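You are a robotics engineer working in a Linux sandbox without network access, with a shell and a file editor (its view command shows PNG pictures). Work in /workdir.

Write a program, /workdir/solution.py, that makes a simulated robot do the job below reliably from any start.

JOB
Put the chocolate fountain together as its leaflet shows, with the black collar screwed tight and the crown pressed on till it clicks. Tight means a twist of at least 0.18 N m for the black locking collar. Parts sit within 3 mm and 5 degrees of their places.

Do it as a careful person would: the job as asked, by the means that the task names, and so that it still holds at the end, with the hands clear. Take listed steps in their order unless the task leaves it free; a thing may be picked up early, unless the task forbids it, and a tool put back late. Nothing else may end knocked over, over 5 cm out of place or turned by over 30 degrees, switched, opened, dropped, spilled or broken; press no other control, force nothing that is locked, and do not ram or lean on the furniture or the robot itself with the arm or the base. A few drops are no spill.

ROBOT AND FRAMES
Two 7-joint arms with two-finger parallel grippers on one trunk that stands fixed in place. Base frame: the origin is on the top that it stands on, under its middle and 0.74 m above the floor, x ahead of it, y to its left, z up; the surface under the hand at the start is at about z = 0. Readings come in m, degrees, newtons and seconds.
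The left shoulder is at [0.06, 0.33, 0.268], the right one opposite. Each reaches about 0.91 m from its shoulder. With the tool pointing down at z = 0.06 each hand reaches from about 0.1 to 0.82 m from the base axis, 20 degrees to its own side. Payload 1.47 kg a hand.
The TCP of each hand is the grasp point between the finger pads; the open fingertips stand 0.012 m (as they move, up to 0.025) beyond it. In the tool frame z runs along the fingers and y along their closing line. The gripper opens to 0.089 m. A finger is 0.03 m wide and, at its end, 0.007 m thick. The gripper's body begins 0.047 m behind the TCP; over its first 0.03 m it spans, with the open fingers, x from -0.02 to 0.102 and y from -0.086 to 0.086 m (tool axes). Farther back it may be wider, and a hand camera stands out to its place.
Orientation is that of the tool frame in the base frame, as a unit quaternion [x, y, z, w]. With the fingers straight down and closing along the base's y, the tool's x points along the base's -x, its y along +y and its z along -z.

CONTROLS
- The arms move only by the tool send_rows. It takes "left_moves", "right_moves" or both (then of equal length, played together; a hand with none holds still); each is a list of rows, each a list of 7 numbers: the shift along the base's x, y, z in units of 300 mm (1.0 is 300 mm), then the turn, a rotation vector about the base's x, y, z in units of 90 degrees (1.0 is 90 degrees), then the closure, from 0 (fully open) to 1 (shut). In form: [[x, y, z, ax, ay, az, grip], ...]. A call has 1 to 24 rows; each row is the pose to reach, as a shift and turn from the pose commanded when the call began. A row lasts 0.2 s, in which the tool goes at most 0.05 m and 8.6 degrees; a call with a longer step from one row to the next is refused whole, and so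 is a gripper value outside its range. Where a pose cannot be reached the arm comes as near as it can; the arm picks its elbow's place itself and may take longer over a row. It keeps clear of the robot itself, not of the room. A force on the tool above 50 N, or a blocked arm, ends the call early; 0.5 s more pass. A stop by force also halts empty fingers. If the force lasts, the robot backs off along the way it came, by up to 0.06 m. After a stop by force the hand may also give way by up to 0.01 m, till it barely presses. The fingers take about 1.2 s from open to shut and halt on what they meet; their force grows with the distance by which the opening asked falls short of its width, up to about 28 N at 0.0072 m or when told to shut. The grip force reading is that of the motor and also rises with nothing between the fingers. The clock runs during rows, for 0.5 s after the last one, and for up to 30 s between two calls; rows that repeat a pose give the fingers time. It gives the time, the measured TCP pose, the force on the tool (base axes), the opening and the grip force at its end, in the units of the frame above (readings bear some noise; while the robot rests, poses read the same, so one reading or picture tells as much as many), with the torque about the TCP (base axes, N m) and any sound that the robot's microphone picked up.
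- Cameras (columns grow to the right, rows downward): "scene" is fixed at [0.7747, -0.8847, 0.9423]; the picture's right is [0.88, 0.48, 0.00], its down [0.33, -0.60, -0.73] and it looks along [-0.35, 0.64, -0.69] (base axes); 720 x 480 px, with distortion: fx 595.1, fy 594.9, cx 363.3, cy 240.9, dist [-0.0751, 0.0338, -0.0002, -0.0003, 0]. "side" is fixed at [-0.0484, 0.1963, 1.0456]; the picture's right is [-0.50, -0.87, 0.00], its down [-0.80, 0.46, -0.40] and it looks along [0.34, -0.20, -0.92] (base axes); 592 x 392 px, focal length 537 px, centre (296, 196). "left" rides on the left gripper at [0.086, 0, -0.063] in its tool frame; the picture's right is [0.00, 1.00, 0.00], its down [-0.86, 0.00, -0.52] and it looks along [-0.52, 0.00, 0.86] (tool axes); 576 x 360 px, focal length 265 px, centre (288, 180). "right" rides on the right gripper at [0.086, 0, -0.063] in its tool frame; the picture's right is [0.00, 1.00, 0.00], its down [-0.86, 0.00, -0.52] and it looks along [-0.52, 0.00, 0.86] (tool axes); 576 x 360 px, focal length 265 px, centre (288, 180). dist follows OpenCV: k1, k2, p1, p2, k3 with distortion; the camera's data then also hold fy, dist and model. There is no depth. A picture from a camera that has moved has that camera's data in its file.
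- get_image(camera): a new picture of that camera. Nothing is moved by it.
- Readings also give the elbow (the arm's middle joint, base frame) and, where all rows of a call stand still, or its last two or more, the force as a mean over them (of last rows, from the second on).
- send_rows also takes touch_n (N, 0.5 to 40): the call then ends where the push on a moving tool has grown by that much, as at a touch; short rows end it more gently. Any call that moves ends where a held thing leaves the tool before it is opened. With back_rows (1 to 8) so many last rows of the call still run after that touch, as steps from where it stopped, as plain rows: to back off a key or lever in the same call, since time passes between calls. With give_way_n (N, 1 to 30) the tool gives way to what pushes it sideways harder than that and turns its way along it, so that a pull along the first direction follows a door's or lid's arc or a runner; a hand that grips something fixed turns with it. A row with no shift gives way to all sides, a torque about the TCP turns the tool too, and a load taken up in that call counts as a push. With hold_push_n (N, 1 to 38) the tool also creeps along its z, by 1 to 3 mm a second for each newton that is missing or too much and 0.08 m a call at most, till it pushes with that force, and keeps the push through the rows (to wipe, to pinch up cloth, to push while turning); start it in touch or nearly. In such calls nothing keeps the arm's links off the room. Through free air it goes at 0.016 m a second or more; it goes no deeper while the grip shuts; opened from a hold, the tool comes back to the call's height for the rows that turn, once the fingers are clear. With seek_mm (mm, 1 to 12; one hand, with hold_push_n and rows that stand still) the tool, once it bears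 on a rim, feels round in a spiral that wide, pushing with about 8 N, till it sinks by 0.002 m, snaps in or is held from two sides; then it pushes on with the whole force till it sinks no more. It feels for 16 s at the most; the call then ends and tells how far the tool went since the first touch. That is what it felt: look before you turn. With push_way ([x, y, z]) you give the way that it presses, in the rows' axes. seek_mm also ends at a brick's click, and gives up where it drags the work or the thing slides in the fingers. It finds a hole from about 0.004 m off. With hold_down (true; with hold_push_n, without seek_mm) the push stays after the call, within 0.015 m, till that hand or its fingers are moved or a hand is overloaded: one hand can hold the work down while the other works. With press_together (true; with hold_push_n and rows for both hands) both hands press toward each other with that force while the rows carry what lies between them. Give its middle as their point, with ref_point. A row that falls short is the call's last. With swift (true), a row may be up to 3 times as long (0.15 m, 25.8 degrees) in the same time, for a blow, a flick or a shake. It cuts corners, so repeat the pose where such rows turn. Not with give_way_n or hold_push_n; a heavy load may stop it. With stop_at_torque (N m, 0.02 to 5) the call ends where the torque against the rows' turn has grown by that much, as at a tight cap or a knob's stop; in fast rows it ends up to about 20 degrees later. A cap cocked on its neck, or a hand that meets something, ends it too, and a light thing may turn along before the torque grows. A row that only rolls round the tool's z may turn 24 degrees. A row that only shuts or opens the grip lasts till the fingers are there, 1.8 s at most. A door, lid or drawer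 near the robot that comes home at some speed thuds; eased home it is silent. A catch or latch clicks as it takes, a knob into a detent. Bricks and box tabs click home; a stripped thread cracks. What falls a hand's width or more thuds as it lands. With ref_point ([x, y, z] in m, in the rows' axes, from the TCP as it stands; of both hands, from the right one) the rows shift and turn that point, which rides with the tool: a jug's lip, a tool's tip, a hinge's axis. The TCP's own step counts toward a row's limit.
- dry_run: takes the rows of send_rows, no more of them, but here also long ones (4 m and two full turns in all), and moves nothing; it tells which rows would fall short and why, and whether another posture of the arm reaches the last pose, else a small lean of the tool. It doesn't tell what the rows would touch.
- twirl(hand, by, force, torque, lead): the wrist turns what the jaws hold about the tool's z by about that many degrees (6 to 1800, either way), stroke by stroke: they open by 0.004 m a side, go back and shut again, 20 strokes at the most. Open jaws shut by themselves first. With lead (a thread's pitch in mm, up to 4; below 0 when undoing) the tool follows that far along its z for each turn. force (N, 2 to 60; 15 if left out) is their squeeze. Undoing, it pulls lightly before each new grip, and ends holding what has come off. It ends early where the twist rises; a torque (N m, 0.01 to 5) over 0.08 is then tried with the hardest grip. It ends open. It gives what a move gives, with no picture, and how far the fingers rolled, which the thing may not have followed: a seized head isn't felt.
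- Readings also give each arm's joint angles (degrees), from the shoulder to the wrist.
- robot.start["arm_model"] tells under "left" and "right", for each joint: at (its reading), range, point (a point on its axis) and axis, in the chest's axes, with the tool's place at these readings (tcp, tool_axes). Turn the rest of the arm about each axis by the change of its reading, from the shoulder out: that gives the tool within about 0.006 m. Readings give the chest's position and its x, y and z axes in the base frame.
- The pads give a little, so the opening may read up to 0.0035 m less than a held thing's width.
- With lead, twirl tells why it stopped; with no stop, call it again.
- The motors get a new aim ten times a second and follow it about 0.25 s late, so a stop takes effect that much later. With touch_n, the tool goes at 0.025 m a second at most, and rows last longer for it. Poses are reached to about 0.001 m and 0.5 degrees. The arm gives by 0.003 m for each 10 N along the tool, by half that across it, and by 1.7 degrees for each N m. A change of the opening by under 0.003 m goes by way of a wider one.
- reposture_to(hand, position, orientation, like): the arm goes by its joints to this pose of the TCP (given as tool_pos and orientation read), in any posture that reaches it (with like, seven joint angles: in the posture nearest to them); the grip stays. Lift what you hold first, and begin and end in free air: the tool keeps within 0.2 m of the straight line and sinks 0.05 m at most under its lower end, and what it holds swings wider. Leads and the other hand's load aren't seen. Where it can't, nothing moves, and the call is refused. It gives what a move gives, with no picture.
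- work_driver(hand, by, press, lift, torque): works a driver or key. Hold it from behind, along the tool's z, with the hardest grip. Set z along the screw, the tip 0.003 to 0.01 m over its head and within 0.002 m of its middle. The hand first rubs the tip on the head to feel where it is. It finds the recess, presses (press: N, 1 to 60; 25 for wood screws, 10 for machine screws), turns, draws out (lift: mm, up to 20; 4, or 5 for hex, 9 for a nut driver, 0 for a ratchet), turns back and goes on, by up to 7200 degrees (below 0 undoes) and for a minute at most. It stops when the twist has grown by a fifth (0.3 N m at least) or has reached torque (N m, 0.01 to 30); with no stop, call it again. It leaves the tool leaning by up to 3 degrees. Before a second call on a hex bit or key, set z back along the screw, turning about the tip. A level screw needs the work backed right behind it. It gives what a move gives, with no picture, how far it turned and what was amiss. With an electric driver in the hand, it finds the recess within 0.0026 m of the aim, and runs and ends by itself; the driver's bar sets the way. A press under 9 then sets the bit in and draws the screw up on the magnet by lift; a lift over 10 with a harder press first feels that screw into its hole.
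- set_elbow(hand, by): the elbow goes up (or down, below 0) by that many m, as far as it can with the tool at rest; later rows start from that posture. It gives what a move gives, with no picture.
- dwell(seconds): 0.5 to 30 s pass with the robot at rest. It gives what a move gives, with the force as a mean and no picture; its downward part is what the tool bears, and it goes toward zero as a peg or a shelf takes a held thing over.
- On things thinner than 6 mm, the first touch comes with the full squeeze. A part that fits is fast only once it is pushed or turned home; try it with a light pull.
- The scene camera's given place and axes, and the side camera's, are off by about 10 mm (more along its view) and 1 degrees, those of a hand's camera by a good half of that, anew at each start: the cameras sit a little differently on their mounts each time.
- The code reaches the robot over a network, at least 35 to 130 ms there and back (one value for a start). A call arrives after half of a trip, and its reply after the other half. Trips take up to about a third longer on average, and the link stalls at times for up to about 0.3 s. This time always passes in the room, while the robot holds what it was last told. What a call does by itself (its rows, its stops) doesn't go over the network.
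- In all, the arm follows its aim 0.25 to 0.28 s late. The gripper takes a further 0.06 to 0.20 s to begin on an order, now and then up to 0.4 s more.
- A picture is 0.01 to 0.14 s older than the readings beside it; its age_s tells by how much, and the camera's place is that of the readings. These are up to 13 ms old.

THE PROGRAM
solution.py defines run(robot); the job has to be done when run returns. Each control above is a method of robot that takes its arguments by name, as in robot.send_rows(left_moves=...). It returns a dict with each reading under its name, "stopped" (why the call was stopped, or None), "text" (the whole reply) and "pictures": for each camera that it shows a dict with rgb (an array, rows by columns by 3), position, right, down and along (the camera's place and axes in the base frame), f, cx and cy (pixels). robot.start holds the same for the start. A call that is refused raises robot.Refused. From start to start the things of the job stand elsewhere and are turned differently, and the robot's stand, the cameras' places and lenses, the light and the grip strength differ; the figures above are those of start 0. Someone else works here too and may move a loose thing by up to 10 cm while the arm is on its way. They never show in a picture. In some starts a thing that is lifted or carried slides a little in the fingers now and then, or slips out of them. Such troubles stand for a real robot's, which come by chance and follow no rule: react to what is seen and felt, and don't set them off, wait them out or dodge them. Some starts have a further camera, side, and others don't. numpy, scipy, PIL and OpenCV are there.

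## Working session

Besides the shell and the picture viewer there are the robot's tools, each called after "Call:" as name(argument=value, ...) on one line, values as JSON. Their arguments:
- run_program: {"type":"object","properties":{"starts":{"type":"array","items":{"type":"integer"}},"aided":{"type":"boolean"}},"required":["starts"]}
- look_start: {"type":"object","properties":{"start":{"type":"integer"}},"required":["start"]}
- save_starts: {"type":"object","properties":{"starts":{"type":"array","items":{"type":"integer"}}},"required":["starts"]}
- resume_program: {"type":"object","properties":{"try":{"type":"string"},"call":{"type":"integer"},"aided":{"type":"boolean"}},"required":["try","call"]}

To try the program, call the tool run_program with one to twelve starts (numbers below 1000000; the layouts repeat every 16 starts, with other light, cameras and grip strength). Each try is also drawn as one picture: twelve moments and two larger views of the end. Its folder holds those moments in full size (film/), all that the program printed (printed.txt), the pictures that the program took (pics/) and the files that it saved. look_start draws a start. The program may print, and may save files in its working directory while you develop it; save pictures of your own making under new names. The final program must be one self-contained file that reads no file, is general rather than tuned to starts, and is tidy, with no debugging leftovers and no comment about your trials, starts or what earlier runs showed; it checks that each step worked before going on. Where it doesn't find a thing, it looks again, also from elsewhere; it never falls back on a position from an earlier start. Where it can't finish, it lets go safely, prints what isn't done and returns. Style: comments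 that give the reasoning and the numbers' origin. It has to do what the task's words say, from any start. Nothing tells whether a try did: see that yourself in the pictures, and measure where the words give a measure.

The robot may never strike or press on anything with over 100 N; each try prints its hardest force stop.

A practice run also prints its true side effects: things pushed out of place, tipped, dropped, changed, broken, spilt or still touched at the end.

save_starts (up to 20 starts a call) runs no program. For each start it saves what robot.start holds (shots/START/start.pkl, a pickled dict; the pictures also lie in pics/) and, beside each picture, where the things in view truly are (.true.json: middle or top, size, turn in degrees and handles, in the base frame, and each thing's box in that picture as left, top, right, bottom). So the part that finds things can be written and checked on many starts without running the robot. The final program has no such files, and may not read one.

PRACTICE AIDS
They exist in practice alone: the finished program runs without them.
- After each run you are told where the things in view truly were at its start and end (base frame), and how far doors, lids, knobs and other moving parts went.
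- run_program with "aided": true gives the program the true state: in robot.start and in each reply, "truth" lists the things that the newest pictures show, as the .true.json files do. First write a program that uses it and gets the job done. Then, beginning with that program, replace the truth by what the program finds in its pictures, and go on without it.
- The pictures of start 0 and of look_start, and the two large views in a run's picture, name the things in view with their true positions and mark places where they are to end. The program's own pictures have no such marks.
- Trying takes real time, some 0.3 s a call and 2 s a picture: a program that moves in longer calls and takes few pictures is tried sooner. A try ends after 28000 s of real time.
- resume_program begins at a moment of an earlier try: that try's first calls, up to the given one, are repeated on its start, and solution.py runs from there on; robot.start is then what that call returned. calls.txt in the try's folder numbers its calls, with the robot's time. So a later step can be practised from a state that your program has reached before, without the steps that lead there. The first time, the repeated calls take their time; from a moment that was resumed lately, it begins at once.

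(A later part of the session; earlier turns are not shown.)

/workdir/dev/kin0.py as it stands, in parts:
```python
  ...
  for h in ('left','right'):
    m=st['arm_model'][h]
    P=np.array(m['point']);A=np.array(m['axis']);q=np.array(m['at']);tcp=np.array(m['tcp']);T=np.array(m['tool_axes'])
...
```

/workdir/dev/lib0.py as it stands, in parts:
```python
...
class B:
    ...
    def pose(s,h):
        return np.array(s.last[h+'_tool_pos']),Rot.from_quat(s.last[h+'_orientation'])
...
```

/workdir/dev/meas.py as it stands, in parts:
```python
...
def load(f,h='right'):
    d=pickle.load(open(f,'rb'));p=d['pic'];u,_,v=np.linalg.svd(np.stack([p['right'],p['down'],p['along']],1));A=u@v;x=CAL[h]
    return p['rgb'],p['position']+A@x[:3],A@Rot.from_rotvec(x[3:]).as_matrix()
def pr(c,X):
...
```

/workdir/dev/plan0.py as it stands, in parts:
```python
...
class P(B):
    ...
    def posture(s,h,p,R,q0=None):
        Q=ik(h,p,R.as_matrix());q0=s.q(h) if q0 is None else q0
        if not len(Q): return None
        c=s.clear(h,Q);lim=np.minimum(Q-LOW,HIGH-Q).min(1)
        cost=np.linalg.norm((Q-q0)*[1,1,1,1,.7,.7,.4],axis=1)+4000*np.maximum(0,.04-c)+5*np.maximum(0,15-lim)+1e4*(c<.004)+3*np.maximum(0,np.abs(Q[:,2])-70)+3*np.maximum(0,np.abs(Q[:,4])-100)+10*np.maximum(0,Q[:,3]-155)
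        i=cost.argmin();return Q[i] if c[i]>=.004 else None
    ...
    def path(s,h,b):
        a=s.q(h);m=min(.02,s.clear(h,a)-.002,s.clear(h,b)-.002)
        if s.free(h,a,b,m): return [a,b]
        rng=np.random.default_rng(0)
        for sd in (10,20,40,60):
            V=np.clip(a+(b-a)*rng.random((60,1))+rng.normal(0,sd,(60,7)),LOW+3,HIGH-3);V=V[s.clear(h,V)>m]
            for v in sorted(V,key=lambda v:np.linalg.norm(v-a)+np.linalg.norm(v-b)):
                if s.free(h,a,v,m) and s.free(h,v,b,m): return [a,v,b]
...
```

View /workdir/dev/v.png

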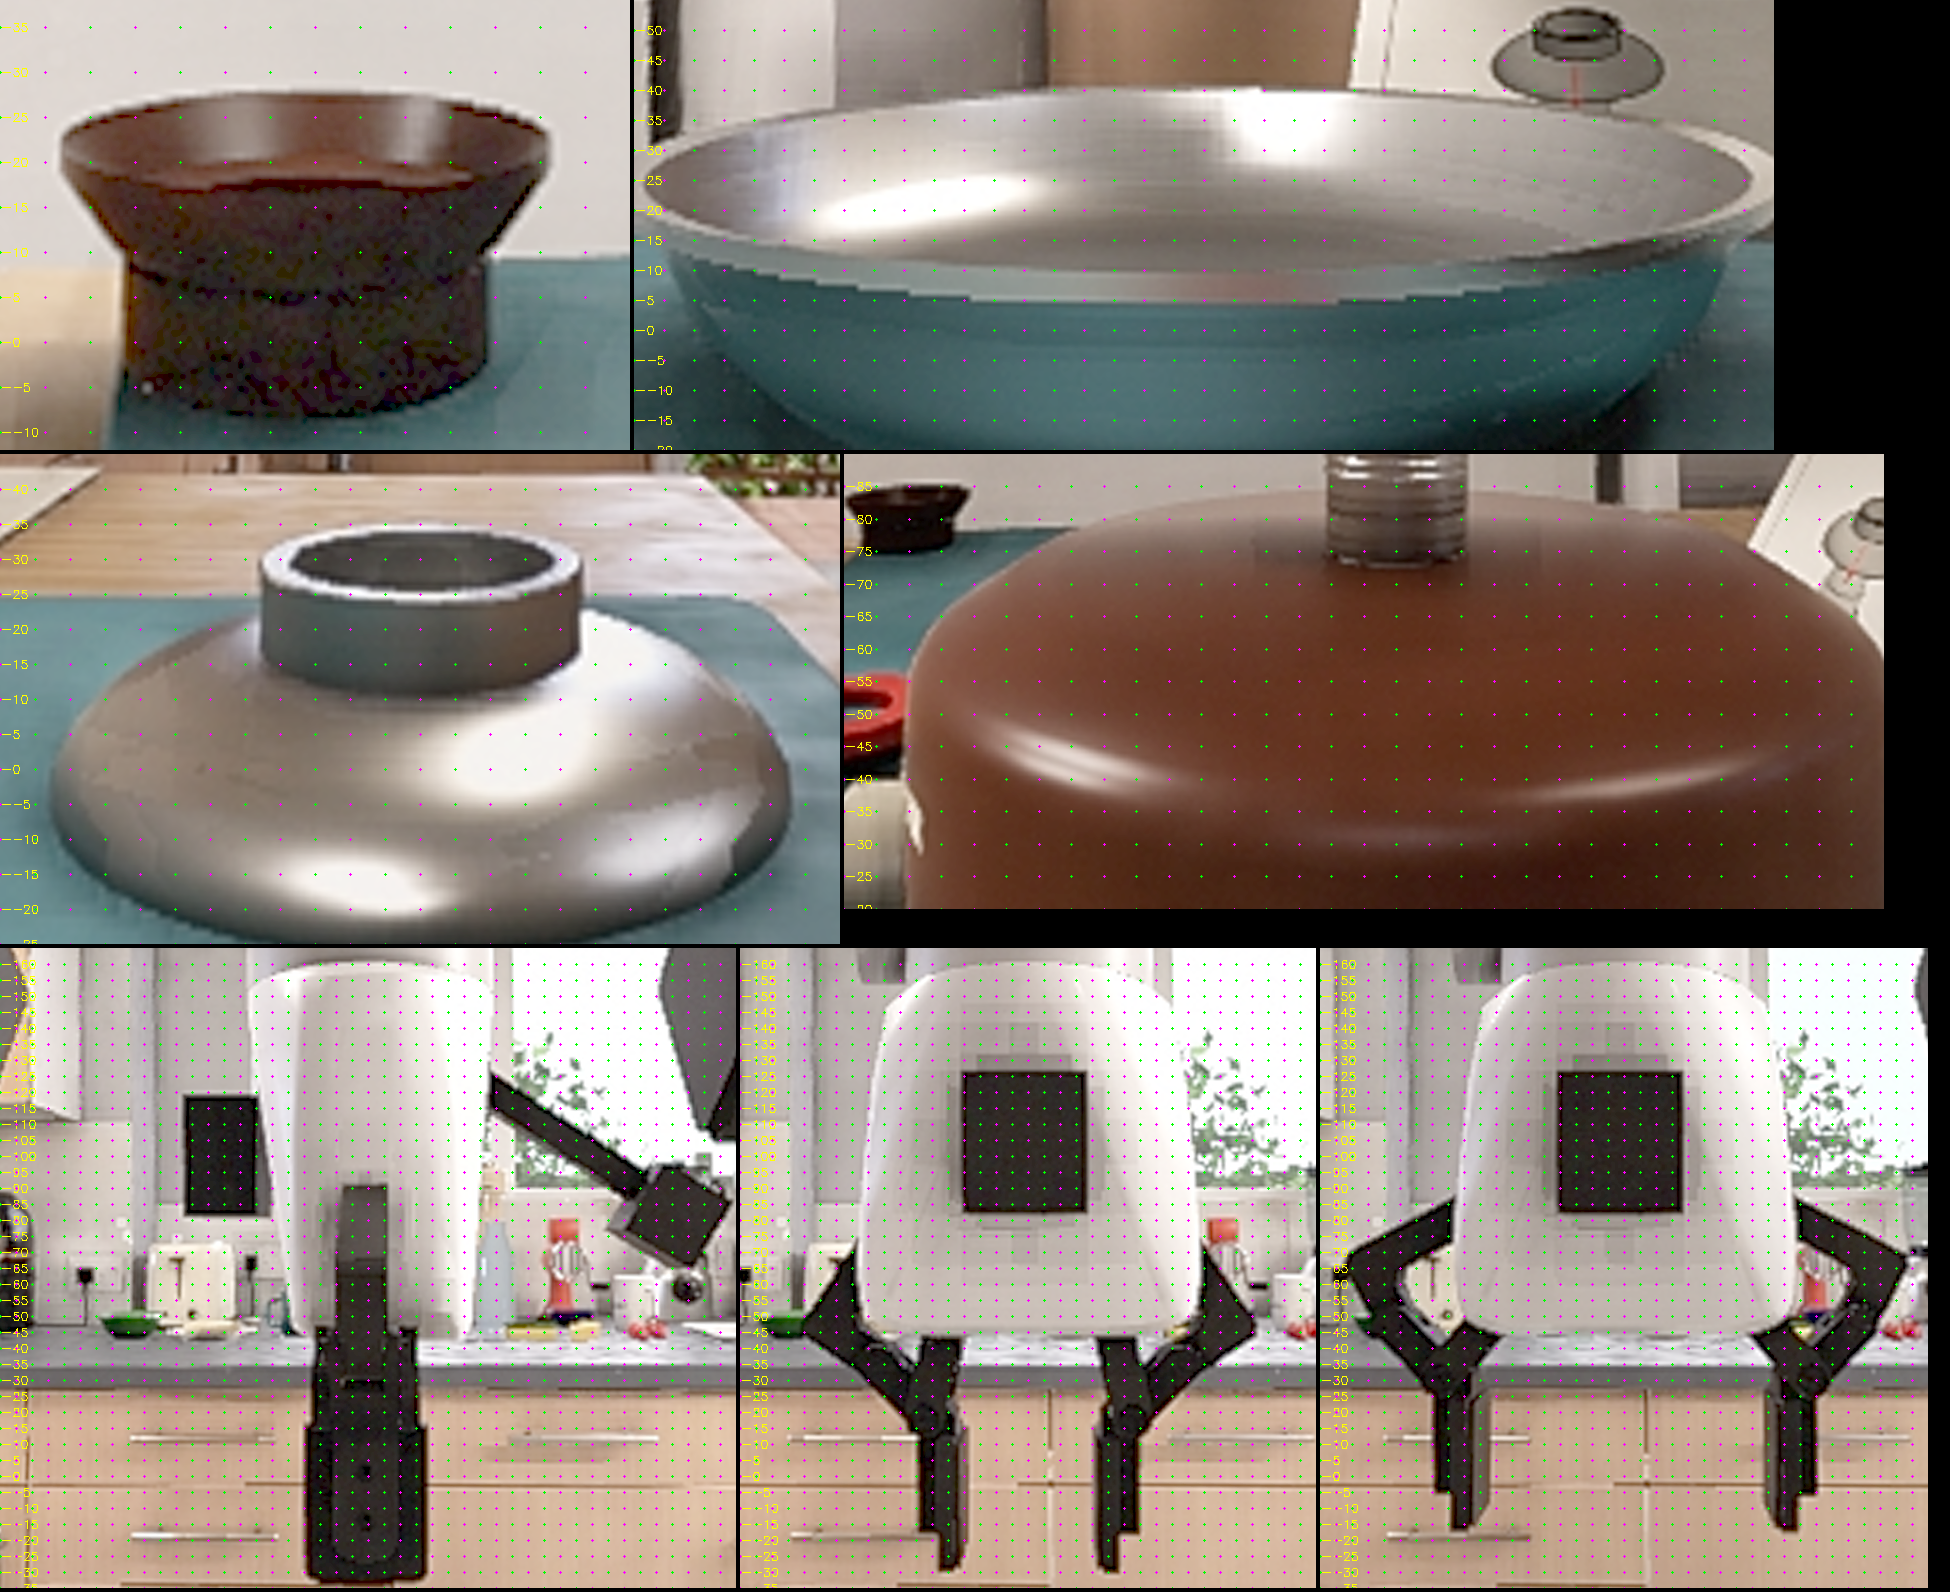

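```bash
mkdir -p /workdir/src; cd /workdir/src; cat > a_head.py <<'E'
"""Assemble the chocolate fountain as its leaflet shows.

Order: sealing ring, basin, locking collar (screwed tight), auger, tower, large, medium and small
tier, crown (pressed till it clicks). All of them are round and go down one axis with about 0.6 mm
of play, so each is handled alike: find it by its outline, grip it, measure it in the fingers,
lower it by feel, and look that it sits. Lengths are in m and angles in degrees unless noted.
"""
import itertools

import cv2
import numpy as np
from scipy import ndimage
from scipy.spatial.transform import Rotation

UP = np.array([0.0, 0.0, 1.0])
HANDS = ("right", "left")
OTHER = {"right": "left", "left": "right"}


class Trouble(Exception):
    """A step did not go as planned."""


# ---------------------------------------------------------------------------------- geometry

def unit(v):
    return np.asarray(v, float) / np.linalg.norm(v, axis=-1, keepdims=True)


def turn(vector):
    """Rotation matrix of a rotation vector given in radians."""
    return Rotation.from_rotvec(vector).as_matrix()


def rot_z(angle):
    c, s = np.cos(np.radians(angle)), np.sin(np.radians(angle))
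    o = np.zeros_like(c)
    return np.stack([c, -s, o, s, c, o, o, o, o + 1], -1).reshape(np.shape(angle) + (3, 3))


def rot_y(angle):
    c, s = np.cos(np.radians(angle)), np.sin(np.radians(angle))
    o = np.zeros_like(c)
    return np.stack([c, o, s, o, o + 1, o, -s, o, c], -1).reshape(np.shape(angle) + (3, 3))


def angle_between(a, b):
    return np.degrees(np.arctan2(np.linalg.norm(np.cross(a, b)), np.dot(a, b)))


def swing(a, b):
    """The smallest rotation that takes direction a to direction b."""
    normal = np.cross(a, b)
    if np.linalg.norm(normal) < 1e-9:
        normal = np.cross(a, [0.6, 0.8, 0.0])
    return turn(unit(normal) * np.radians(angle_between(a, b)))


class Pose:
    """A place p and axes R (as columns). A part's pose has p at its foot and z along its axis."""

    def __init__(self, p=(0, 0, 0), R=np.eye(3)):
        self.p, self.R = np.array(p, float), np.array(R, float)

    def __mul__(self, other):
        return Pose(self.p + self.R @ other.p, self.R @ other.R)

    def inverse(self):
        return Pose(-self.p @ self.R, self.R.T)

    def to_world(self, points):
        return np.asarray(points) @ self.R.T + self.p

    def to_local(self, points):
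        return (np.asarray(points) - self.p) @ self.R

    def moved(self, shift):
        return Pose(self.p + shift, self.R)

    def turned(self, rotation, about):
        return Pose(about + rotation @ (self.p - about), rotation @ self.R)

    @property
    def axis(self):
        return self.R[:, 2]


def tool_axes(heading, lean=0.0):
    """Fingers down with the camera looking toward heading; lean swings the fingers that way too."""
    return rot_z(heading) @ rot_y(180.0 - lean)

E
cat > b_arm.py <<'E'

# ------------------------------------------------------------------------------------- the arms
# The right arm as robot.start["arm_model"] gives it, turned back to all joints at zero: its axes
# run z, y, z, y, z, y, z. The left arm is its mirror image.

SHOULDER = np.array([0.06, -0.33, 0.268])
UPPER_ARM = np.array([0.0525, 0.0, 0.293])
FOREARM = np.array([-0.0775, 0.0, 0.3425])
WRIST = np.array([-0.076, 0.0, 0.2468])
MIRROR = {"right": np.array([1.0, 1.0, 1.0]), "left": np.array([1.0, -1.0, 1.0])}
TOOL_AT_ZERO = np.diag([-1.0, -1.0, 1.0])
# The joints' ranges less 8 degrees; the elbow stops at 162, where the wrist nears the shoulder.
JOINT_LOW = np.array([-167.0, -108, -167, 30, -167, -87, -167])
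JOINT_HIGH = np.array([167.0, 110, 167, 162, 167, 170, 167])

# The links' shells as capsules (from, to, radius; mm in each link's frame), as pictures show them.
LINK_SHELLS = (
    [((0, 0, -100), (0, 0, 0), 48), ((0, 30, 0), (0, 30, 0), 50)],
    [((0, 85, 0), (0, 80, 130), 46), ((0, 40, 140), (0, 0, 150), 47), ((0, 0, 190), (0, 0, 190), 47)],
    [((15, 0, 230), (52, 15, 293), 48), ((52, -20, 293), (52, -20, 293), 47)],
    [((0, -78, 0), (-77, -75, 107), 45), ((-77, -35, 112), (-77, 0, 117), 45),
     ((-77, 0, 150), (-77, 0, 177), 44)],
    [((0, 0, -130), (0, -10, -115), 44), ((0, -45, -85), (0, -62, -35), 33), ((0, -55, 0), (0, -20, 0), 42)],
    [((0, 10, 0), (-76, 0, 0), 48), ((-76, 0, 35), (-76, 0, 90), 48)],
)
# The gripper's body, the box on its back, and the camera on its stalk (mm, tool frame).
HAND_SHELLS = [((0, -28, -69), (0, 28, -69), 26), ((0, -22, -95), (0, 22, -95), 33),
               ((0, -10, -130), (0, 10, -130), 41), ((-45, 0, -92), (-45, 0, -108), 21),
               ((45, 0, -117), (80, 0, -92), 9), ((94, 0, -83), (94, 0, -83), 21)]
FULL_GAP = 0.089
FINGER_HALF_WIDTH = 0.016
CAMERA_MOUNT = Pose((0.086, 0.0, -0.063), rot_y(-31.15) @ rot_z(90.0))


def balls(capsules):
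    """Rows (x, y, z, radius) in m of balls strung along capsules given in mm."""
    rows = [[*centre, radius] for a, b, radius in capsules
            for centre in np.linspace(a, b, int(np.ceil(np.linalg.norm(np.subtract(a, b)) / radius)) + 1)]
    return np.array(rows) / 1000


LINK_BALLS = [balls(shells) for shells in LINK_SHELLS]
LINK_OF_BALL = np.concatenate([[i] * len(b) for i, b in enumerate(LINK_BALLS)])
LINK_RADII = np.concatenate(LINK_BALLS)[:, 3]


def fingertip(gap):
    """How far the fingertips stand beyond the TCP: they swing on links of 55 mm, 12 mm when open."""
    sideways = 0.0355 - (FULL_GAP - gap) / 2
    return 0.012 + np.sqrt(0.055 ** 2 - sideways ** 2) - 0.042


def hand_balls(gap):
    """The gripper as balls in the tool frame, with the fingers this far apart."""
    tip, inner = 1000 * fingertip(gap), 500 * gap
    knuckle = (52 + 0.38 * 1000 * gap - 5, -38 - 0.3 * 1000 * gap)
    capsules = list(HAND_SHELLS)
    for side in (1, -1):
        for back, thick in ((3.5, 3.5), (9, 3.5), (17, 6), (27, 6), (37, 6)):
            y, x = side * (inner + thick), 16 - thick
            capsules.append(((-x, y, tip - back), (x, y, tip - back), thick))
        capsules.append(((0, side * (inner + 12), tip - 48), (0, side * knuckle[0], knuckle[1]), 12))
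    return balls(capsules)


def link_frames(q):
    """Axes and origins of the right arm's seven links for joint angles q (any leading shape)."""
    q = np.asarray(q, float)
    axes = [rot_z(q[..., 0])]
    for j in range(1, 7):
        axes.append(axes[-1] @ (rot_y if j % 2 else rot_z)(q[..., j]))
    shoulder = np.broadcast_to(SHOULDER, q.shape[:-1] + (3,))
    elbow = shoulder + axes[2] @ UPPER_ARM
    wrist = elbow + axes[3] @ FOREARM
    return axes, [shoulder, shoulder, shoulder, elbow, wrist, wrist, wrist + axes[5] @ WRIST]


def mirrored(hand, p, R):
    m = MIRROR[hand]
    return p * m, R * m * m[:, None]


def forward(hand, q):
    """Place and axes of the tool."""
    axes, origins = link_frames(q)
    return mirrored(hand, origins[6], axes[6] @ TOOL_AT_ZERO)


def arm_centres(hand, q):
    axes, origins = link_frames(q)
    return np.concatenate([origins[i][..., None, :] + b[:, :3] @ np.swapaxes(axes[i], -1, -2)
                           for i, b in enumerate(LINK_BALLS)], -2) * MIRROR[hand]


def postures(hand, tool):
    """Joint angles that put the tool at this pose, one set for every 3 degrees of the last joint.

    The last joint fixes the wrist point, its distance from the shoulder fixes the elbow angle, and
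    the forearm must then stand square to the wrist's hinge.
    """
    p, R = mirrored(hand, tool.p, tool.R)
    q7 = np.arange(-165.0, 166.0, 3.0)
    R6 = R @ TOOL_AT_ZERO @ rot_z(-q7)
    reach, hinge = p - R6 @ WRIST - SHOULDER, R6[:, :, 1]
    a, b = np.linalg.norm(UPPER_ARM), np.linalg.norm(FOREARM)
    found = []
    with np.errstate(invalid="ignore", divide="ignore"):
        bend = np.arccos(((reach ** 2).sum(1) - a * a - b * b) / (2 * a * b))
        q4 = np.degrees(bend + np.arctan2(UPPER_ARM[0], UPPER_ARM[2]) - np.arctan2(FOREARM[0], FOREARM[2]))
        in_forearm = rot_y(-q4) @ UPPER_ARM + FOREARM
        flat = reach - (reach * hinge).sum(1, keepdims=True) * hinge
        cosine = in_forearm[:, 2:] / np.linalg.norm(flat, axis=1, keepdims=True)
        for elbow_side in (1, -1):
            z = cosine * unit(flat) + elbow_side * np.sqrt(1 - cosine ** 2) * np.cross(hinge, unit(flat))
            x = (reach - in_forearm[:, 2:] * z) / in_forearm[:, :1]
            R4 = np.stack([x, np.cross(z, x), z], -1)
            R3, rest = R4 @ rot_y(-q4), np.swapaxes(R4, 1, 2) @ R6
            for s in (1, -1):
                q1, q2, q3, q5, q6 = np.degrees([
                    np.arctan2(s * R3[:, 1, 2], s * R3[:, 0, 2]), s * np.arccos(R3[:, 2, 2]),
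                    np.arctan2(s * R3[:, 2, 1], -s * R3[:, 2, 0]),
                    np.arctan2(-rest[:, 0, 1], rest[:, 1, 1]), np.arctan2(-rest[:, 2, 0], rest[:, 2, 2])])
                found.append(np.stack([q1, q2, q3, q4, q5, q6, q7], 1))
        found = np.concatenate(found)
        return found[((found > JOINT_LOW) & (found < JOINT_HIGH)).all(1)]


def follow(hand, q, tool):
    """The postures on a straight way to this pose with the least joint motion, as rows are played.

    None if the way leaves the joints' ranges or crosses a singular posture.
    """
    p, R = mirrored(hand, tool.p, tool.R)
    p0, R0 = forward("right", q)
    twist = Rotation.from_matrix(R @ R0.T).as_rotvec()
    steps = int(max(np.linalg.norm(p - p0) / 0.012, np.linalg.norm(twist) / 0.08)) + 1
    way = [np.array(q, float)]
    for share in np.arange(1, steps + 1) / steps:
        q, aim = way[-1], turn(twist * share) @ R0
        for _ in range(2):
            axes, origins = link_frames(q)
            hinges = np.array([axes[j][:, 1 if j % 2 else 2] for j in range(7)])
            jacobian = np.hstack([np.cross(hinges, origins[6] - np.array(origins)), hinges]).T
            miss = np.r_[p0 + (p - p0) * share - origins[6],
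                         Rotation.from_matrix(aim @ (axes[6] @ TOOL_AT_ZERO).T).as_rotvec()]
            q = q + np.degrees(np.linalg.pinv(jacobian) @ miss)
        if np.abs(q - way[-1]).max() > 14 or (q < JOINT_LOW - 5).any() or (q > JOINT_HIGH + 3).any():
            return None
        way.append(q)
    return np.array(way)

E
cat > c_shape.py <<'E'

# ------------------------------------------------------------------------------------ the parts

class Shape:
    """A round part, given by its section: corners (radius, height, trust) in mm, anticlockwise.

    Trust is how sharply the edge at that corner, and the flank after it, show in pictures.
    """
    CELL, PAD = 0.00025, 0.02

    def __init__(self, colour, corners):
        corners = np.array(corners, float)
        self.colour, self.section, self.trust = colour, corners[:, :2] / 1000, corners[:, 2]
        self.radius, self.height = self.section.max(0)
        self.flanks = np.roll(self.section, -1, 0) - self.section
        self.normals = unit(self.flanks[:, ::-1] * [1, -1])
        size = np.int32((np.array([self.height + self.PAD, self.radius]) + self.PAD) / self.CELL)
        solid = cv2.fillPoly(np.zeros(size, np.uint8),
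                             [np.int32(np.round((self.section + [0, self.PAD]) / self.CELL))], 1)
        self.depth = (ndimage.distance_transform_edt(solid == 0)
                      - ndimage.distance_transform_edt(solid)) * self.CELL

    def distance(self, points):
        """Signed distance from the part's surface, for points in its frame."""
        r = np.hypot(points[..., 0], points[..., 1]) / self.CELL
        z = (points[..., 2] + self.PAD) / self.CELL
        column, row = np.minimum(r, self.depth.shape[1] - 1), np.clip(z, 0, self.depth.shape[0] - 1)
        near = self.depth[np.int32(row + 0.49), np.int32(column + 0.49)]
        beyond = np.hypot(r - column, z - row) * self.CELL
        return np.where(beyond > 0, np.hypot(beyond + self.PAD, np.sqrt(np.abs(near ** 2 - self.PAD ** 2))), near)

    def hides(self, points, eye):
        """Which points (in the part's frame) its body hides from the eye."""
        ways = unit(eye - points)
        nearest = ((UP * self.height / 2 - points) * ways).sum(1)
        span = np.hypot(self.radius, self.height / 2)
        hidden = np.linalg.norm(points + nearest[:, None] * ways - UP * self.height / 2, axis=1) < span
        first = np.maximum(nearest[hidden] - span, 0.001)
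        last = np.clip(nearest[hidden] + span, first, np.linalg.norm(eye - points[hidden], axis=1))
        along = np.linspace(first, last, int(span / 0.001) + 10, axis=1)[..., None]
        hidden[hidden] = self.distance(points[hidden, None] + along * ways[hidden, None]).min(1) < -0.0006
        return hidden

    def edges(self, eye, spacing):
        """Points, tangents and trust of the sharp rims and the outline that the eye sees."""
        found = []
        bearing, away = np.arctan2(eye[1], eye[0]), np.hypot(eye[0], eye[1]) + 1e-9
        for i in np.flatnonzero(self.trust):
            (r, z), before, normal, flank = self.section[i], self.normals[i - 1], self.normals[i], self.flanks[i]
            if r > 0 and before[0] * normal[1] - before[1] * normal[0] > 0:
                phi = np.linspace(0, 2 * np.pi, int(2 * np.pi * r / spacing) + 6, endpoint=False)
                sight = np.stack([away * np.cos(phi - bearing) - r, np.full_like(phi, eye[2] - z)], 1)
                facing = (sight @ before > 0).astype(int) + (sight @ normal > 0)
                phi = phi[(facing == 1) | ((facing == 2) & (before @ normal < 0.5))]
                c, s = np.cos(phi), np.sin(phi)
                found.append(np.stack([r * c, r * s, z + 0 * c, -s, c, 0 * c, i + 0 * c], 1))
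            grazing = normal[0] * r - normal[1] * (eye[2] - z)
            if r > 0 and normal[0] > 0 and abs(grazing) < normal[0] * away:
                count = int(np.linalg.norm(flank) / spacing) + 1
                rz = self.section[i] + (np.arange(count)[:, None] + 0.5) / count * flank
                for phi in bearing + np.array([1, -1]) * np.arccos(grazing / (normal[0] * away)):
                    spread = np.array([[np.cos(phi), np.sin(phi), 0], UP])
                    found.append(np.hstack([rz @ spread, np.tile([*unit(flank) @ spread, i], (count, 1))]))
        found = np.concatenate(found)
        found = found[~self.hides(found[:, :3], eye)]
        self.last_index = found[:, 6].astype(int)
        return found[:, :3], found[:, 3:6], self.trust[found[:, 6].astype(int)]

    def balls(self):
        """Balls (x, y, z, radius) that cover the part, to carry it clear of other things."""
        rows = []
        for (r, z), flank in zip(self.section, self.flanks):
            for share in np.arange(0, 1, 0.02 / np.linalg.norm(flank)):
                r1, z1 = np.array([r, z]) + share * flank
                phi = np.linspace(0, 2 * np.pi, int(r1 / 0.004) + 1, endpoint=False)
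                rows += [(r1 * np.cos(a), r1 * np.sin(a), z1, 0.003) for a in phi]
        rows = np.array(rows)
        return rows[np.unique(np.round(rows[:, :3] / 0.018), axis=0, return_index=True)[1]]


def tier(skirt, bore, height):
    """A dome with a neck of 12 mm on top, whose wall is 3.9 mm thick."""
    neck, rise = bore + 3.9, height - 12
    dome = [(neck + (skirt - neck) * r, rise * z) for r, z in ((1, 0), (0.9, 0.25), (0.68, 0.6), (0.33, 0.89))]
    return Shape("steel", [(*corner, 0.3) for corner in dome]
                 + [(neck, rise, 0.5), (neck, height, 0.7), (bore, height, 1), (bore, rise - 2, 0)]
                 + [(r - 2.5, max(z - 2, 0), 0) for r, z in dome[::-1]])


# The sections were measured in close pictures of the parts, to about 0.3 mm.
SHAPES = {
    "base": Shape("brown", [(0, 4, 0), (70, 4, 0), (70, 9, 0.5), (70, 55, 0.5), (68, 62, 0.5), (62, 67, 0.5),
                            (30, 75, 0.2), (11, 75, 1), (11, 97.5, 0.5), (9.5, 99, 0), (4.2, 99, 1),
                            (4.2, 119.5, 0.5), (0, 119.5, 0)]),
    "ring": Shape("red", [(11.7, 0, 0.5), (20.9, 0, 1), (20.9, 6, 1), (11.7, 6, 0.5)]),
    "basin": Shape("steel", [(11.75, 0, 0.3), (55, 0, 0), (72, 9, 0), (82, 22, 0), (85, 30, 0), (87.8, 30.5, 0.5),
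                             (87.8, 33, 1), (83.3, 33, 0.5), (79, 23, 0), (69, 11, 0), (53, 3, 0), (11.75, 3, 1)]),
    "collar": Shape("black", [(11.5, 0, 0.3), (17.6, 0, 1), (17.6, 15, 1), (11.5, 15, 0.5)]),
    "auger": Shape("cream", [(0, 0, 0), (12, 0, 1), (12, 21, 0.7), (4.8, 21, 0.7), (4.8, 128, 1), (0, 128, 0)]),
    "tower": Shape("steel", [(19, 0, 0.7), (23.5, 0, 1), (23.5, 44, 0.5), (20.8, 44, 1), (20.8, 83, 0.5),
                             (18.2, 83, 1), (18.2, 119, 0.5), (15.6, 119, 1), (15.6, 150, 1), (13, 150, 1),
                             (13, 22, 0), (19, 18, 0)]),
    "large tier": tier(63, 21.4, 31),
    "medium tier": tier(51.5, 18.8, 30),
    "small tier": tier(39.5, 16.3, 28),
    "crown": Shape("dark", [(16.3, 0, 0.3), (20.3, 0, 0.7), (20.3, 12, 0.7), (26.9, 24, 1), (24.5, 24, 0),
                            (20.5, 15, 0), (16.3, 15, 0.3)]),
}

E
cat > d_vision.py <<'E'

# --------------------------------------------------------------------------------------- seeing

class View:
    """A hand camera's picture. mounts[hand] is where that camera truly sits, from its stated pose."""

    def __init__(self, picture, hand, gap, robot_balls, mounts):
        self.rgb, self.hand, self.gap, self.mounts = picture["rgb"], hand, gap, mounts
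        u, _, vt = np.linalg.svd(np.stack([picture["right"], picture["down"], picture["along"]], 1))
        self.stated = Pose(picture["position"], u @ vt)
        self.tool = self.stated * CAMERA_MOUNT.inverse()
        # The stated centre counts from the picture's corner, OpenCV from the first pixel's middle.
        self.focal, self.centre = picture["f"], np.array([picture["cx"], picture["cy"]]) - 0.5
        self.robot_balls = robot_balls
        # The root lifts the dark parts' edges, which are as sharp as any but faint.
        lifted = cv2.GaussianBlur(np.sqrt(np.float32(self.rgb) / 255 + 0.02) * 255, (0, 0), 0.6)
        self.slopes = [cv2.Sobel(lifted, -1, 1 - k, k, scale=1 / 8) for k in (0, 1)]
        self.refresh()

    def refresh(self):
        """Take up the newest calibration, and mark what the robot itself hides."""
        self.eye = self.stated * self.mounts[self.hand]
        self.open = np.ones(self.rgb.shape[:2], np.uint8)
        for *centre, radius in self.robot_balls:
            (u, v), depth = self.project(np.array(centre))
            if depth > radius:
                stretch = np.hypot(self.focal, np.linalg.norm([u, v] - self.centre))
                cv2.circle(self.open, (int(u), int(v)), int(stretch * radius / depth), 0, -1)
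        tip, inner = fingertip(self.gap), self.gap / 2
        for side, (thick, end) in itertools.product((1, -1), ((0.007, tip), (0.013, tip - 0.011), (0.03, tip - 0.05))):
            box = itertools.product((-0.017, 0.017), side * np.array([inner - 0.0007, inner + thick + 0.001]),
                                    (end + 0.001, -0.047))
            corners = self.project(self.tool.to_world(list(box)))[0]
            cv2.fillConvexPoly(self.open, cv2.convexHull(np.int32(np.round(corners))), 0)
        self.open[[0, 1, -2, -1]] = self.open[:, [0, 1, -2, -1]] = 0

    def project(self, points):
        local = self.eye.to_local(points)
        depth = local[..., 2]
        return local[..., :2] / np.maximum(depth, 0.01)[..., None] * self.focal + self.centre, depth

    def sees(self, points):
        pixels, depth = self.project(points)
        column, row = np.moveaxis(np.int32(np.clip(pixels + 0.5, 0, np.array(self.open.shape[::-1]) - 1)), -1, 0)
        return (self.open[row, column] > 0) & (depth > 0.02)

    def contrast(self, pixels, normals):
        """The change of colour per pixel across edges with these normals, less half that along them."""
        gx, gy = (cv2.remap(s, np.float32(pixels), None, cv2.INTER_LINEAR) for s in self.slopes)
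        nx, ny = np.float32(normals.T)[:, :, None, None]
        across, along = gx * nx + gy * ny, gy * nx - gx * ny
        return np.maximum(np.sqrt((across ** 2).sum(-1)) - 0.5 * np.sqrt((along ** 2).sum(-1)), 0)


class Trace:
    """Edges of a model as one view should show them."""
    FAINT = 5.0  # contrast at which an edge counts half; grain and soft shadows stay under it

    def __init__(self, view, points, tangents, trust):
        self.view, self.points, self.trust = view, points, trust
        self.pixels, self.depth = view.project(points)
        ahead = view.project(points + 1e-4 * tangents)[0] - self.pixels + 1e-12
        self.normals = unit(ahead)[:, ::-1] * [1, -1]

    @classmethod
    def of_part(cls, view, name, pose, others=(), every=2.0):
        """One point for so many pixels of edge; others are (name, pose) of things that may hide it."""
        shape = SHAPES[name]
        eye = pose.to_local(view.eye.p)
        points, tangents, trust = shape.edges(eye, every * np.linalg.norm(eye - UP * shape.height / 2) / view.focal)
        points, tangents = pose.to_world(points), tangents @ pose.R.T
        keep = view.sees(points)
        for other, place in others:
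            keep[keep] = ~SHAPES[other].hides(place.to_local(points[keep]), place.to_local(view.eye.p))
        trace = cls(view, points[keep], tangents[keep], trust[keep])
        trace.index = shape.last_index[keep]
        return trace

    @classmethod
    def of_fingers(cls, view):
        """The straight edges of the open fingers' outline."""
        tip, inner = fingertip(view.gap), view.gap / 2
        points, tangents = [], []
        for side, (a, b) in itertools.product((1, -1), FINGER_EDGES):
            a, b = ((np.array(end) / 1000 + [0, inner, tip]) * [1, side, 1] for end in (a, b))
            points += list(np.linspace(a, b, 10))
            tangents += [unit(b - a)] * 10
        return cls(view, view.tool.to_world(points), np.array(tangents) @ view.tool.R.T, np.ones(len(points)))

    def support(self, shifts):
        """For each shift of the model, the trust of the points that then lie on an edge."""
        if not len(self.points):
            return np.zeros(len(shifts))
        contrast = self.view.contrast(self.view.project(self.points[:, None] + shifts)[0], self.normals)
        return self.trust @ (contrast / (contrast + self.FAINT))

    def misses(self, reach):
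        """How far (pixels, along the normal) the best edge within reach lies, and its strength (0 to 1)."""
        steps = np.arange(-reach - 0.5, reach + 0.6, 0.5)
        contrast = self.view.contrast(self.pixels[:, None] + steps[:, None] * self.normals[:, None], self.normals)
        before, here, after = contrast[:, :-2], contrast[:, 1:-1], contrast[:, 2:]
        strength = np.where((here > before) & (here >= after), here / (here + self.FAINT), 0)
        best = np.arange(len(here)), np.argmax(strength ** 2 * np.exp(-(steps[1:-1] / reach) ** 2), 1)
        vertex = (after - before)[best] / (4 * (2 * here - before - after)[best] + 1e-6)
        return steps[1:-1][best[1]] + np.clip(vertex, -0.25, 0.25), strength[best]

    def rates(self):
        """Pixels along the normal for each m that a point moves, in base axes."""
        slant = ((self.pixels - self.view.centre) * self.normals).sum(1, keepdims=True)
        return np.hstack([self.normals * self.view.focal, -slant]) / self.depth[:, None] @ self.view.eye.R.T


# Pieces of a finger's outline (mm; across, outward from the pad, beyond the tip).
FINGER_EDGES = (((-15.5, 0, -28), (-15.5, 0, -5)), ((-11, 0, 0), (11, 0, 0)),
                ((14.5, 1.5, -0.7), (14.5, 5, -0.7)), ((15, 12, -30), (15, 12, -14)))
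# A hand camera's stated pose is steady to 0.15 mm and 0.04 degrees, its mount off by 6 mm and 0.6.
VIEW_NOISE = np.array([0.00015] * 3 + [0.0007] * 3)
MOUNT_ERROR = np.array([0.006] * 3 + [0.01] * 3)


def grid(reach, step, heights=(0.0,)):
    """Level shifts within a disc, at each of the heights."""
    line = np.arange(-int(reach / step), int(reach / step) + 1) * step
    return np.array([s for s in itertools.product(line, line, heights) if np.hypot(s[0], s[1]) <= reach + 1e-9])


def agreement(traces, shifts=np.zeros((1, 3))):
    """For each shift, the share of the model's edges that the pictures bear out."""
    # The added trust keeps a few lucky points of a part that is barely in view from counting.
    return sum(t.support(shifts) for t in traces) / (sum(t.trust.sum() for t in traces) + 8)


def adjust(views, poses, doubt, others=(), calibrate=False, reaches=(3, 3, 2, 2, 1.5)):
    """Least squares of the parts' poses (a dict by name) on the views' edges; returns the new poses.

    doubt is a matrix whose columns are the ways a part may be off: shift (m) and tilt (radians) about
    its middle. With calibrate, the mount of the views' camera is fitted too, held by the fingers' edges.
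    """
    poses, free = dict(poses), doubt.shape[1]
    first_mount = free * len(poses)
    size = first_mount + 6 + 6 * len(views)
    so_far = np.zeros(size)
    middle = {name: UP * SHAPES[name].height / 2 for name in poses}
    for reach in reaches:
        normal, pull = np.eye(size), -so_far.copy()
        for v, view in enumerate(views):
            for k, name in enumerate(list(poses) + ["fingers"] * calibrate):
                if name == "fingers":
                    trace = Trace.of_fingers(view)
                else:
                    trace = Trace.of_part(view, name, poses[name],
                                          list(others) + [item for item in poses.items() if item[0] != name])
                if not len(trace.points):
                    continue
                miss, strength = trace.misses(reach)
                rates, rows = trace.rates(), np.zeros((len(miss), size))
                by_eye = -np.hstack([rates @ view.eye.R, np.cross(trace.points - view.eye.p, rates) @ view.eye.R])
                rows[:, first_mount:first_mount + 6] = by_eye * MOUNT_ERROR * calibrate
                if name != "fingers":
                    lever = trace.points - poses[name].to_world(middle[name])
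                    rows[:, free * k:free * (k + 1)] = np.hstack([rates, np.cross(lever, rates)]) @ doubt
                    rows[:, first_mount + 6 * (v + 1):first_mount + 6 * (v + 2)] = by_eye * VIEW_NOISE
                weight = trace.trust * strength ** 2 / (1 + (2.5 * miss / reach) ** 2)
                normal += rows.T @ (rows * weight[:, None])
                pull += rows.T @ (weight * miss)
        step = np.linalg.solve(normal, pull)
        so_far[:first_mount] += step[:first_mount]
        for k, name in enumerate(poses):
            change = doubt @ step[free * k:free * (k + 1)]
            poses[name] = poses[name].turned(turn(change[3:]), poses[name].to_world(middle[name])).moved(change[:3])
        if calibrate:
            change = step[first_mount:first_mount + 6] * MOUNT_ERROR
            views[0].mounts[views[0].hand] *= Pose(change[:3], turn(change[3:]))
            for view in views:
                view.refresh()
    return poses

E
cd ..; cat > dev/util.py <<'E'
import os,glob,pickle
def src(*names): return ''.join(open(f).read() for n in names for f in sorted(glob.glob('/workdir/src/%s_*.py'%n)))
E
cat > dev/t1.py <<'E'
import sys;sys.path.insert(0,'dev');from util import *
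exec(src(*'abcd'))
np.set_printoptions(precision=2,suppress=True,linewidth=170)
mounts={'right':Pose(np.array([-0.15,-9.68,2.2])/1000,turn(np.array([3,-8.5,5.8])/1000)),'left':Pose(np.array([-5.67,2.77,-7.56])/1000,turn(np.array([-1.56,-2.98,1.55])/1000))}
def load(f,h):
    d=pickle.load(open(f,'rb'));v=View(d['pic'],h,d['last'][h+'_finger_gap'],[],mounts);v.name=f;return v
def draw(v,traces,box=None,k=3):
    im=cv2.resize(v.rgb[:,:,::-1],None,fx=k,fy=k,interpolation=cv2.INTER_CUBIC);im=np.uint8(255*(im/255)**.7)
    P=np.concatenate([t.pixels for t in traces])
    for u in (P+.5)*k-.5: cv2.circle(im,tuple(np.int32(u*8)),6,(0,255,0),-1,cv2.LINE_AA,3)
    if box:
        c=np.int32(np.clip((P.max(0)+P.min(0))/2*k,[box[0]//2,box[1]//2],[576*k-box[0]//2,360*k-box[1]//2]));im=im[c[1]-box[1]//2:c[1]+box[1]//2,c[0]-box[0]//2:c[0]+box[0]//2]
    return im[::-1,::-1]
def sheet(I,cols,f='dev/v.png'):
    I=list(I)
    while len(I)%cols: I.append(I[0]*0)
    cv2.imwrite(f,np.vstack([np.hstack(I[i:i+cols]) for i in range(0,len(I),cols)]))
if __name__=='__main__':
    V={f.split('/')[-1][:-4]:load(f,'right') for f in sorted(glob.glob('runs/004_start0/*.pkl'))}
    P={'base':Pose((.38,.002,.009)),'ring':Pose((.27,.127,.016)),'basin':Pose((.43,.202,.009)),'large tier':Pose((.45,-.173,.009)),'medium tier':Pose((.445,-.326,.009)),'auger':Pose((.275,-.108,.009))}
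    import time;t=time.time()
    vs=list(V.values())
    FE=FINGER_EDGES;Tf=Trace.of_fingers;Trace.of_fingers=classmethod(lambda c,v:c(v,np.zeros((0,3)),np.zeros((0,3)),np.zeros(0)))
    P=adjust(vs,P,np.diag([.003,.003,.0005,0,0,0])[:,:3],calibrate=True);print(time.time()-t)
    for n,p in P.items(): print(n,p.p*1000)
    m=mounts['right'];print(m.p*1000,Rotation.from_matrix(m.R).as_rotvec()*1000)
    I=[]
    for n,vn in [('base','base0'),('base','base1'),('base','base3'),('basin','basin1'),('basin','basin2'),('large tier','large0'),('medium tier','medium2'),('ring','ring0')]:
        I.append(draw(V[vn],[Trace.of_part(V[vn],n,P[n],every=4)],(640,600),2.5 if n!='ring' else 5) if 0 else draw(V[vn],[Trace.of_part(V[vn],n,P[n],every=4)],(640,540),2 if n in('base','basin') else 3))
    I.append(draw(V['base3'],[Tf(V['base3'])],(640,540),2))
    sheet(I,3)
E
python3 dev/t1.py
```

```text
5.716182470321655
base [381.02   1.75   9.37]
ring [270.2  126.9   16.05]
basin [430.08 201.53   9.17]
large tier [ 450.39 -173.14    9.22]
medium tier [ 445.6  -326.14    8.97]
auger [ 275.23 -108.01    9.57]
[-0.51 -9.88  2.12] [ 3.21 -9.23  6.93]
```

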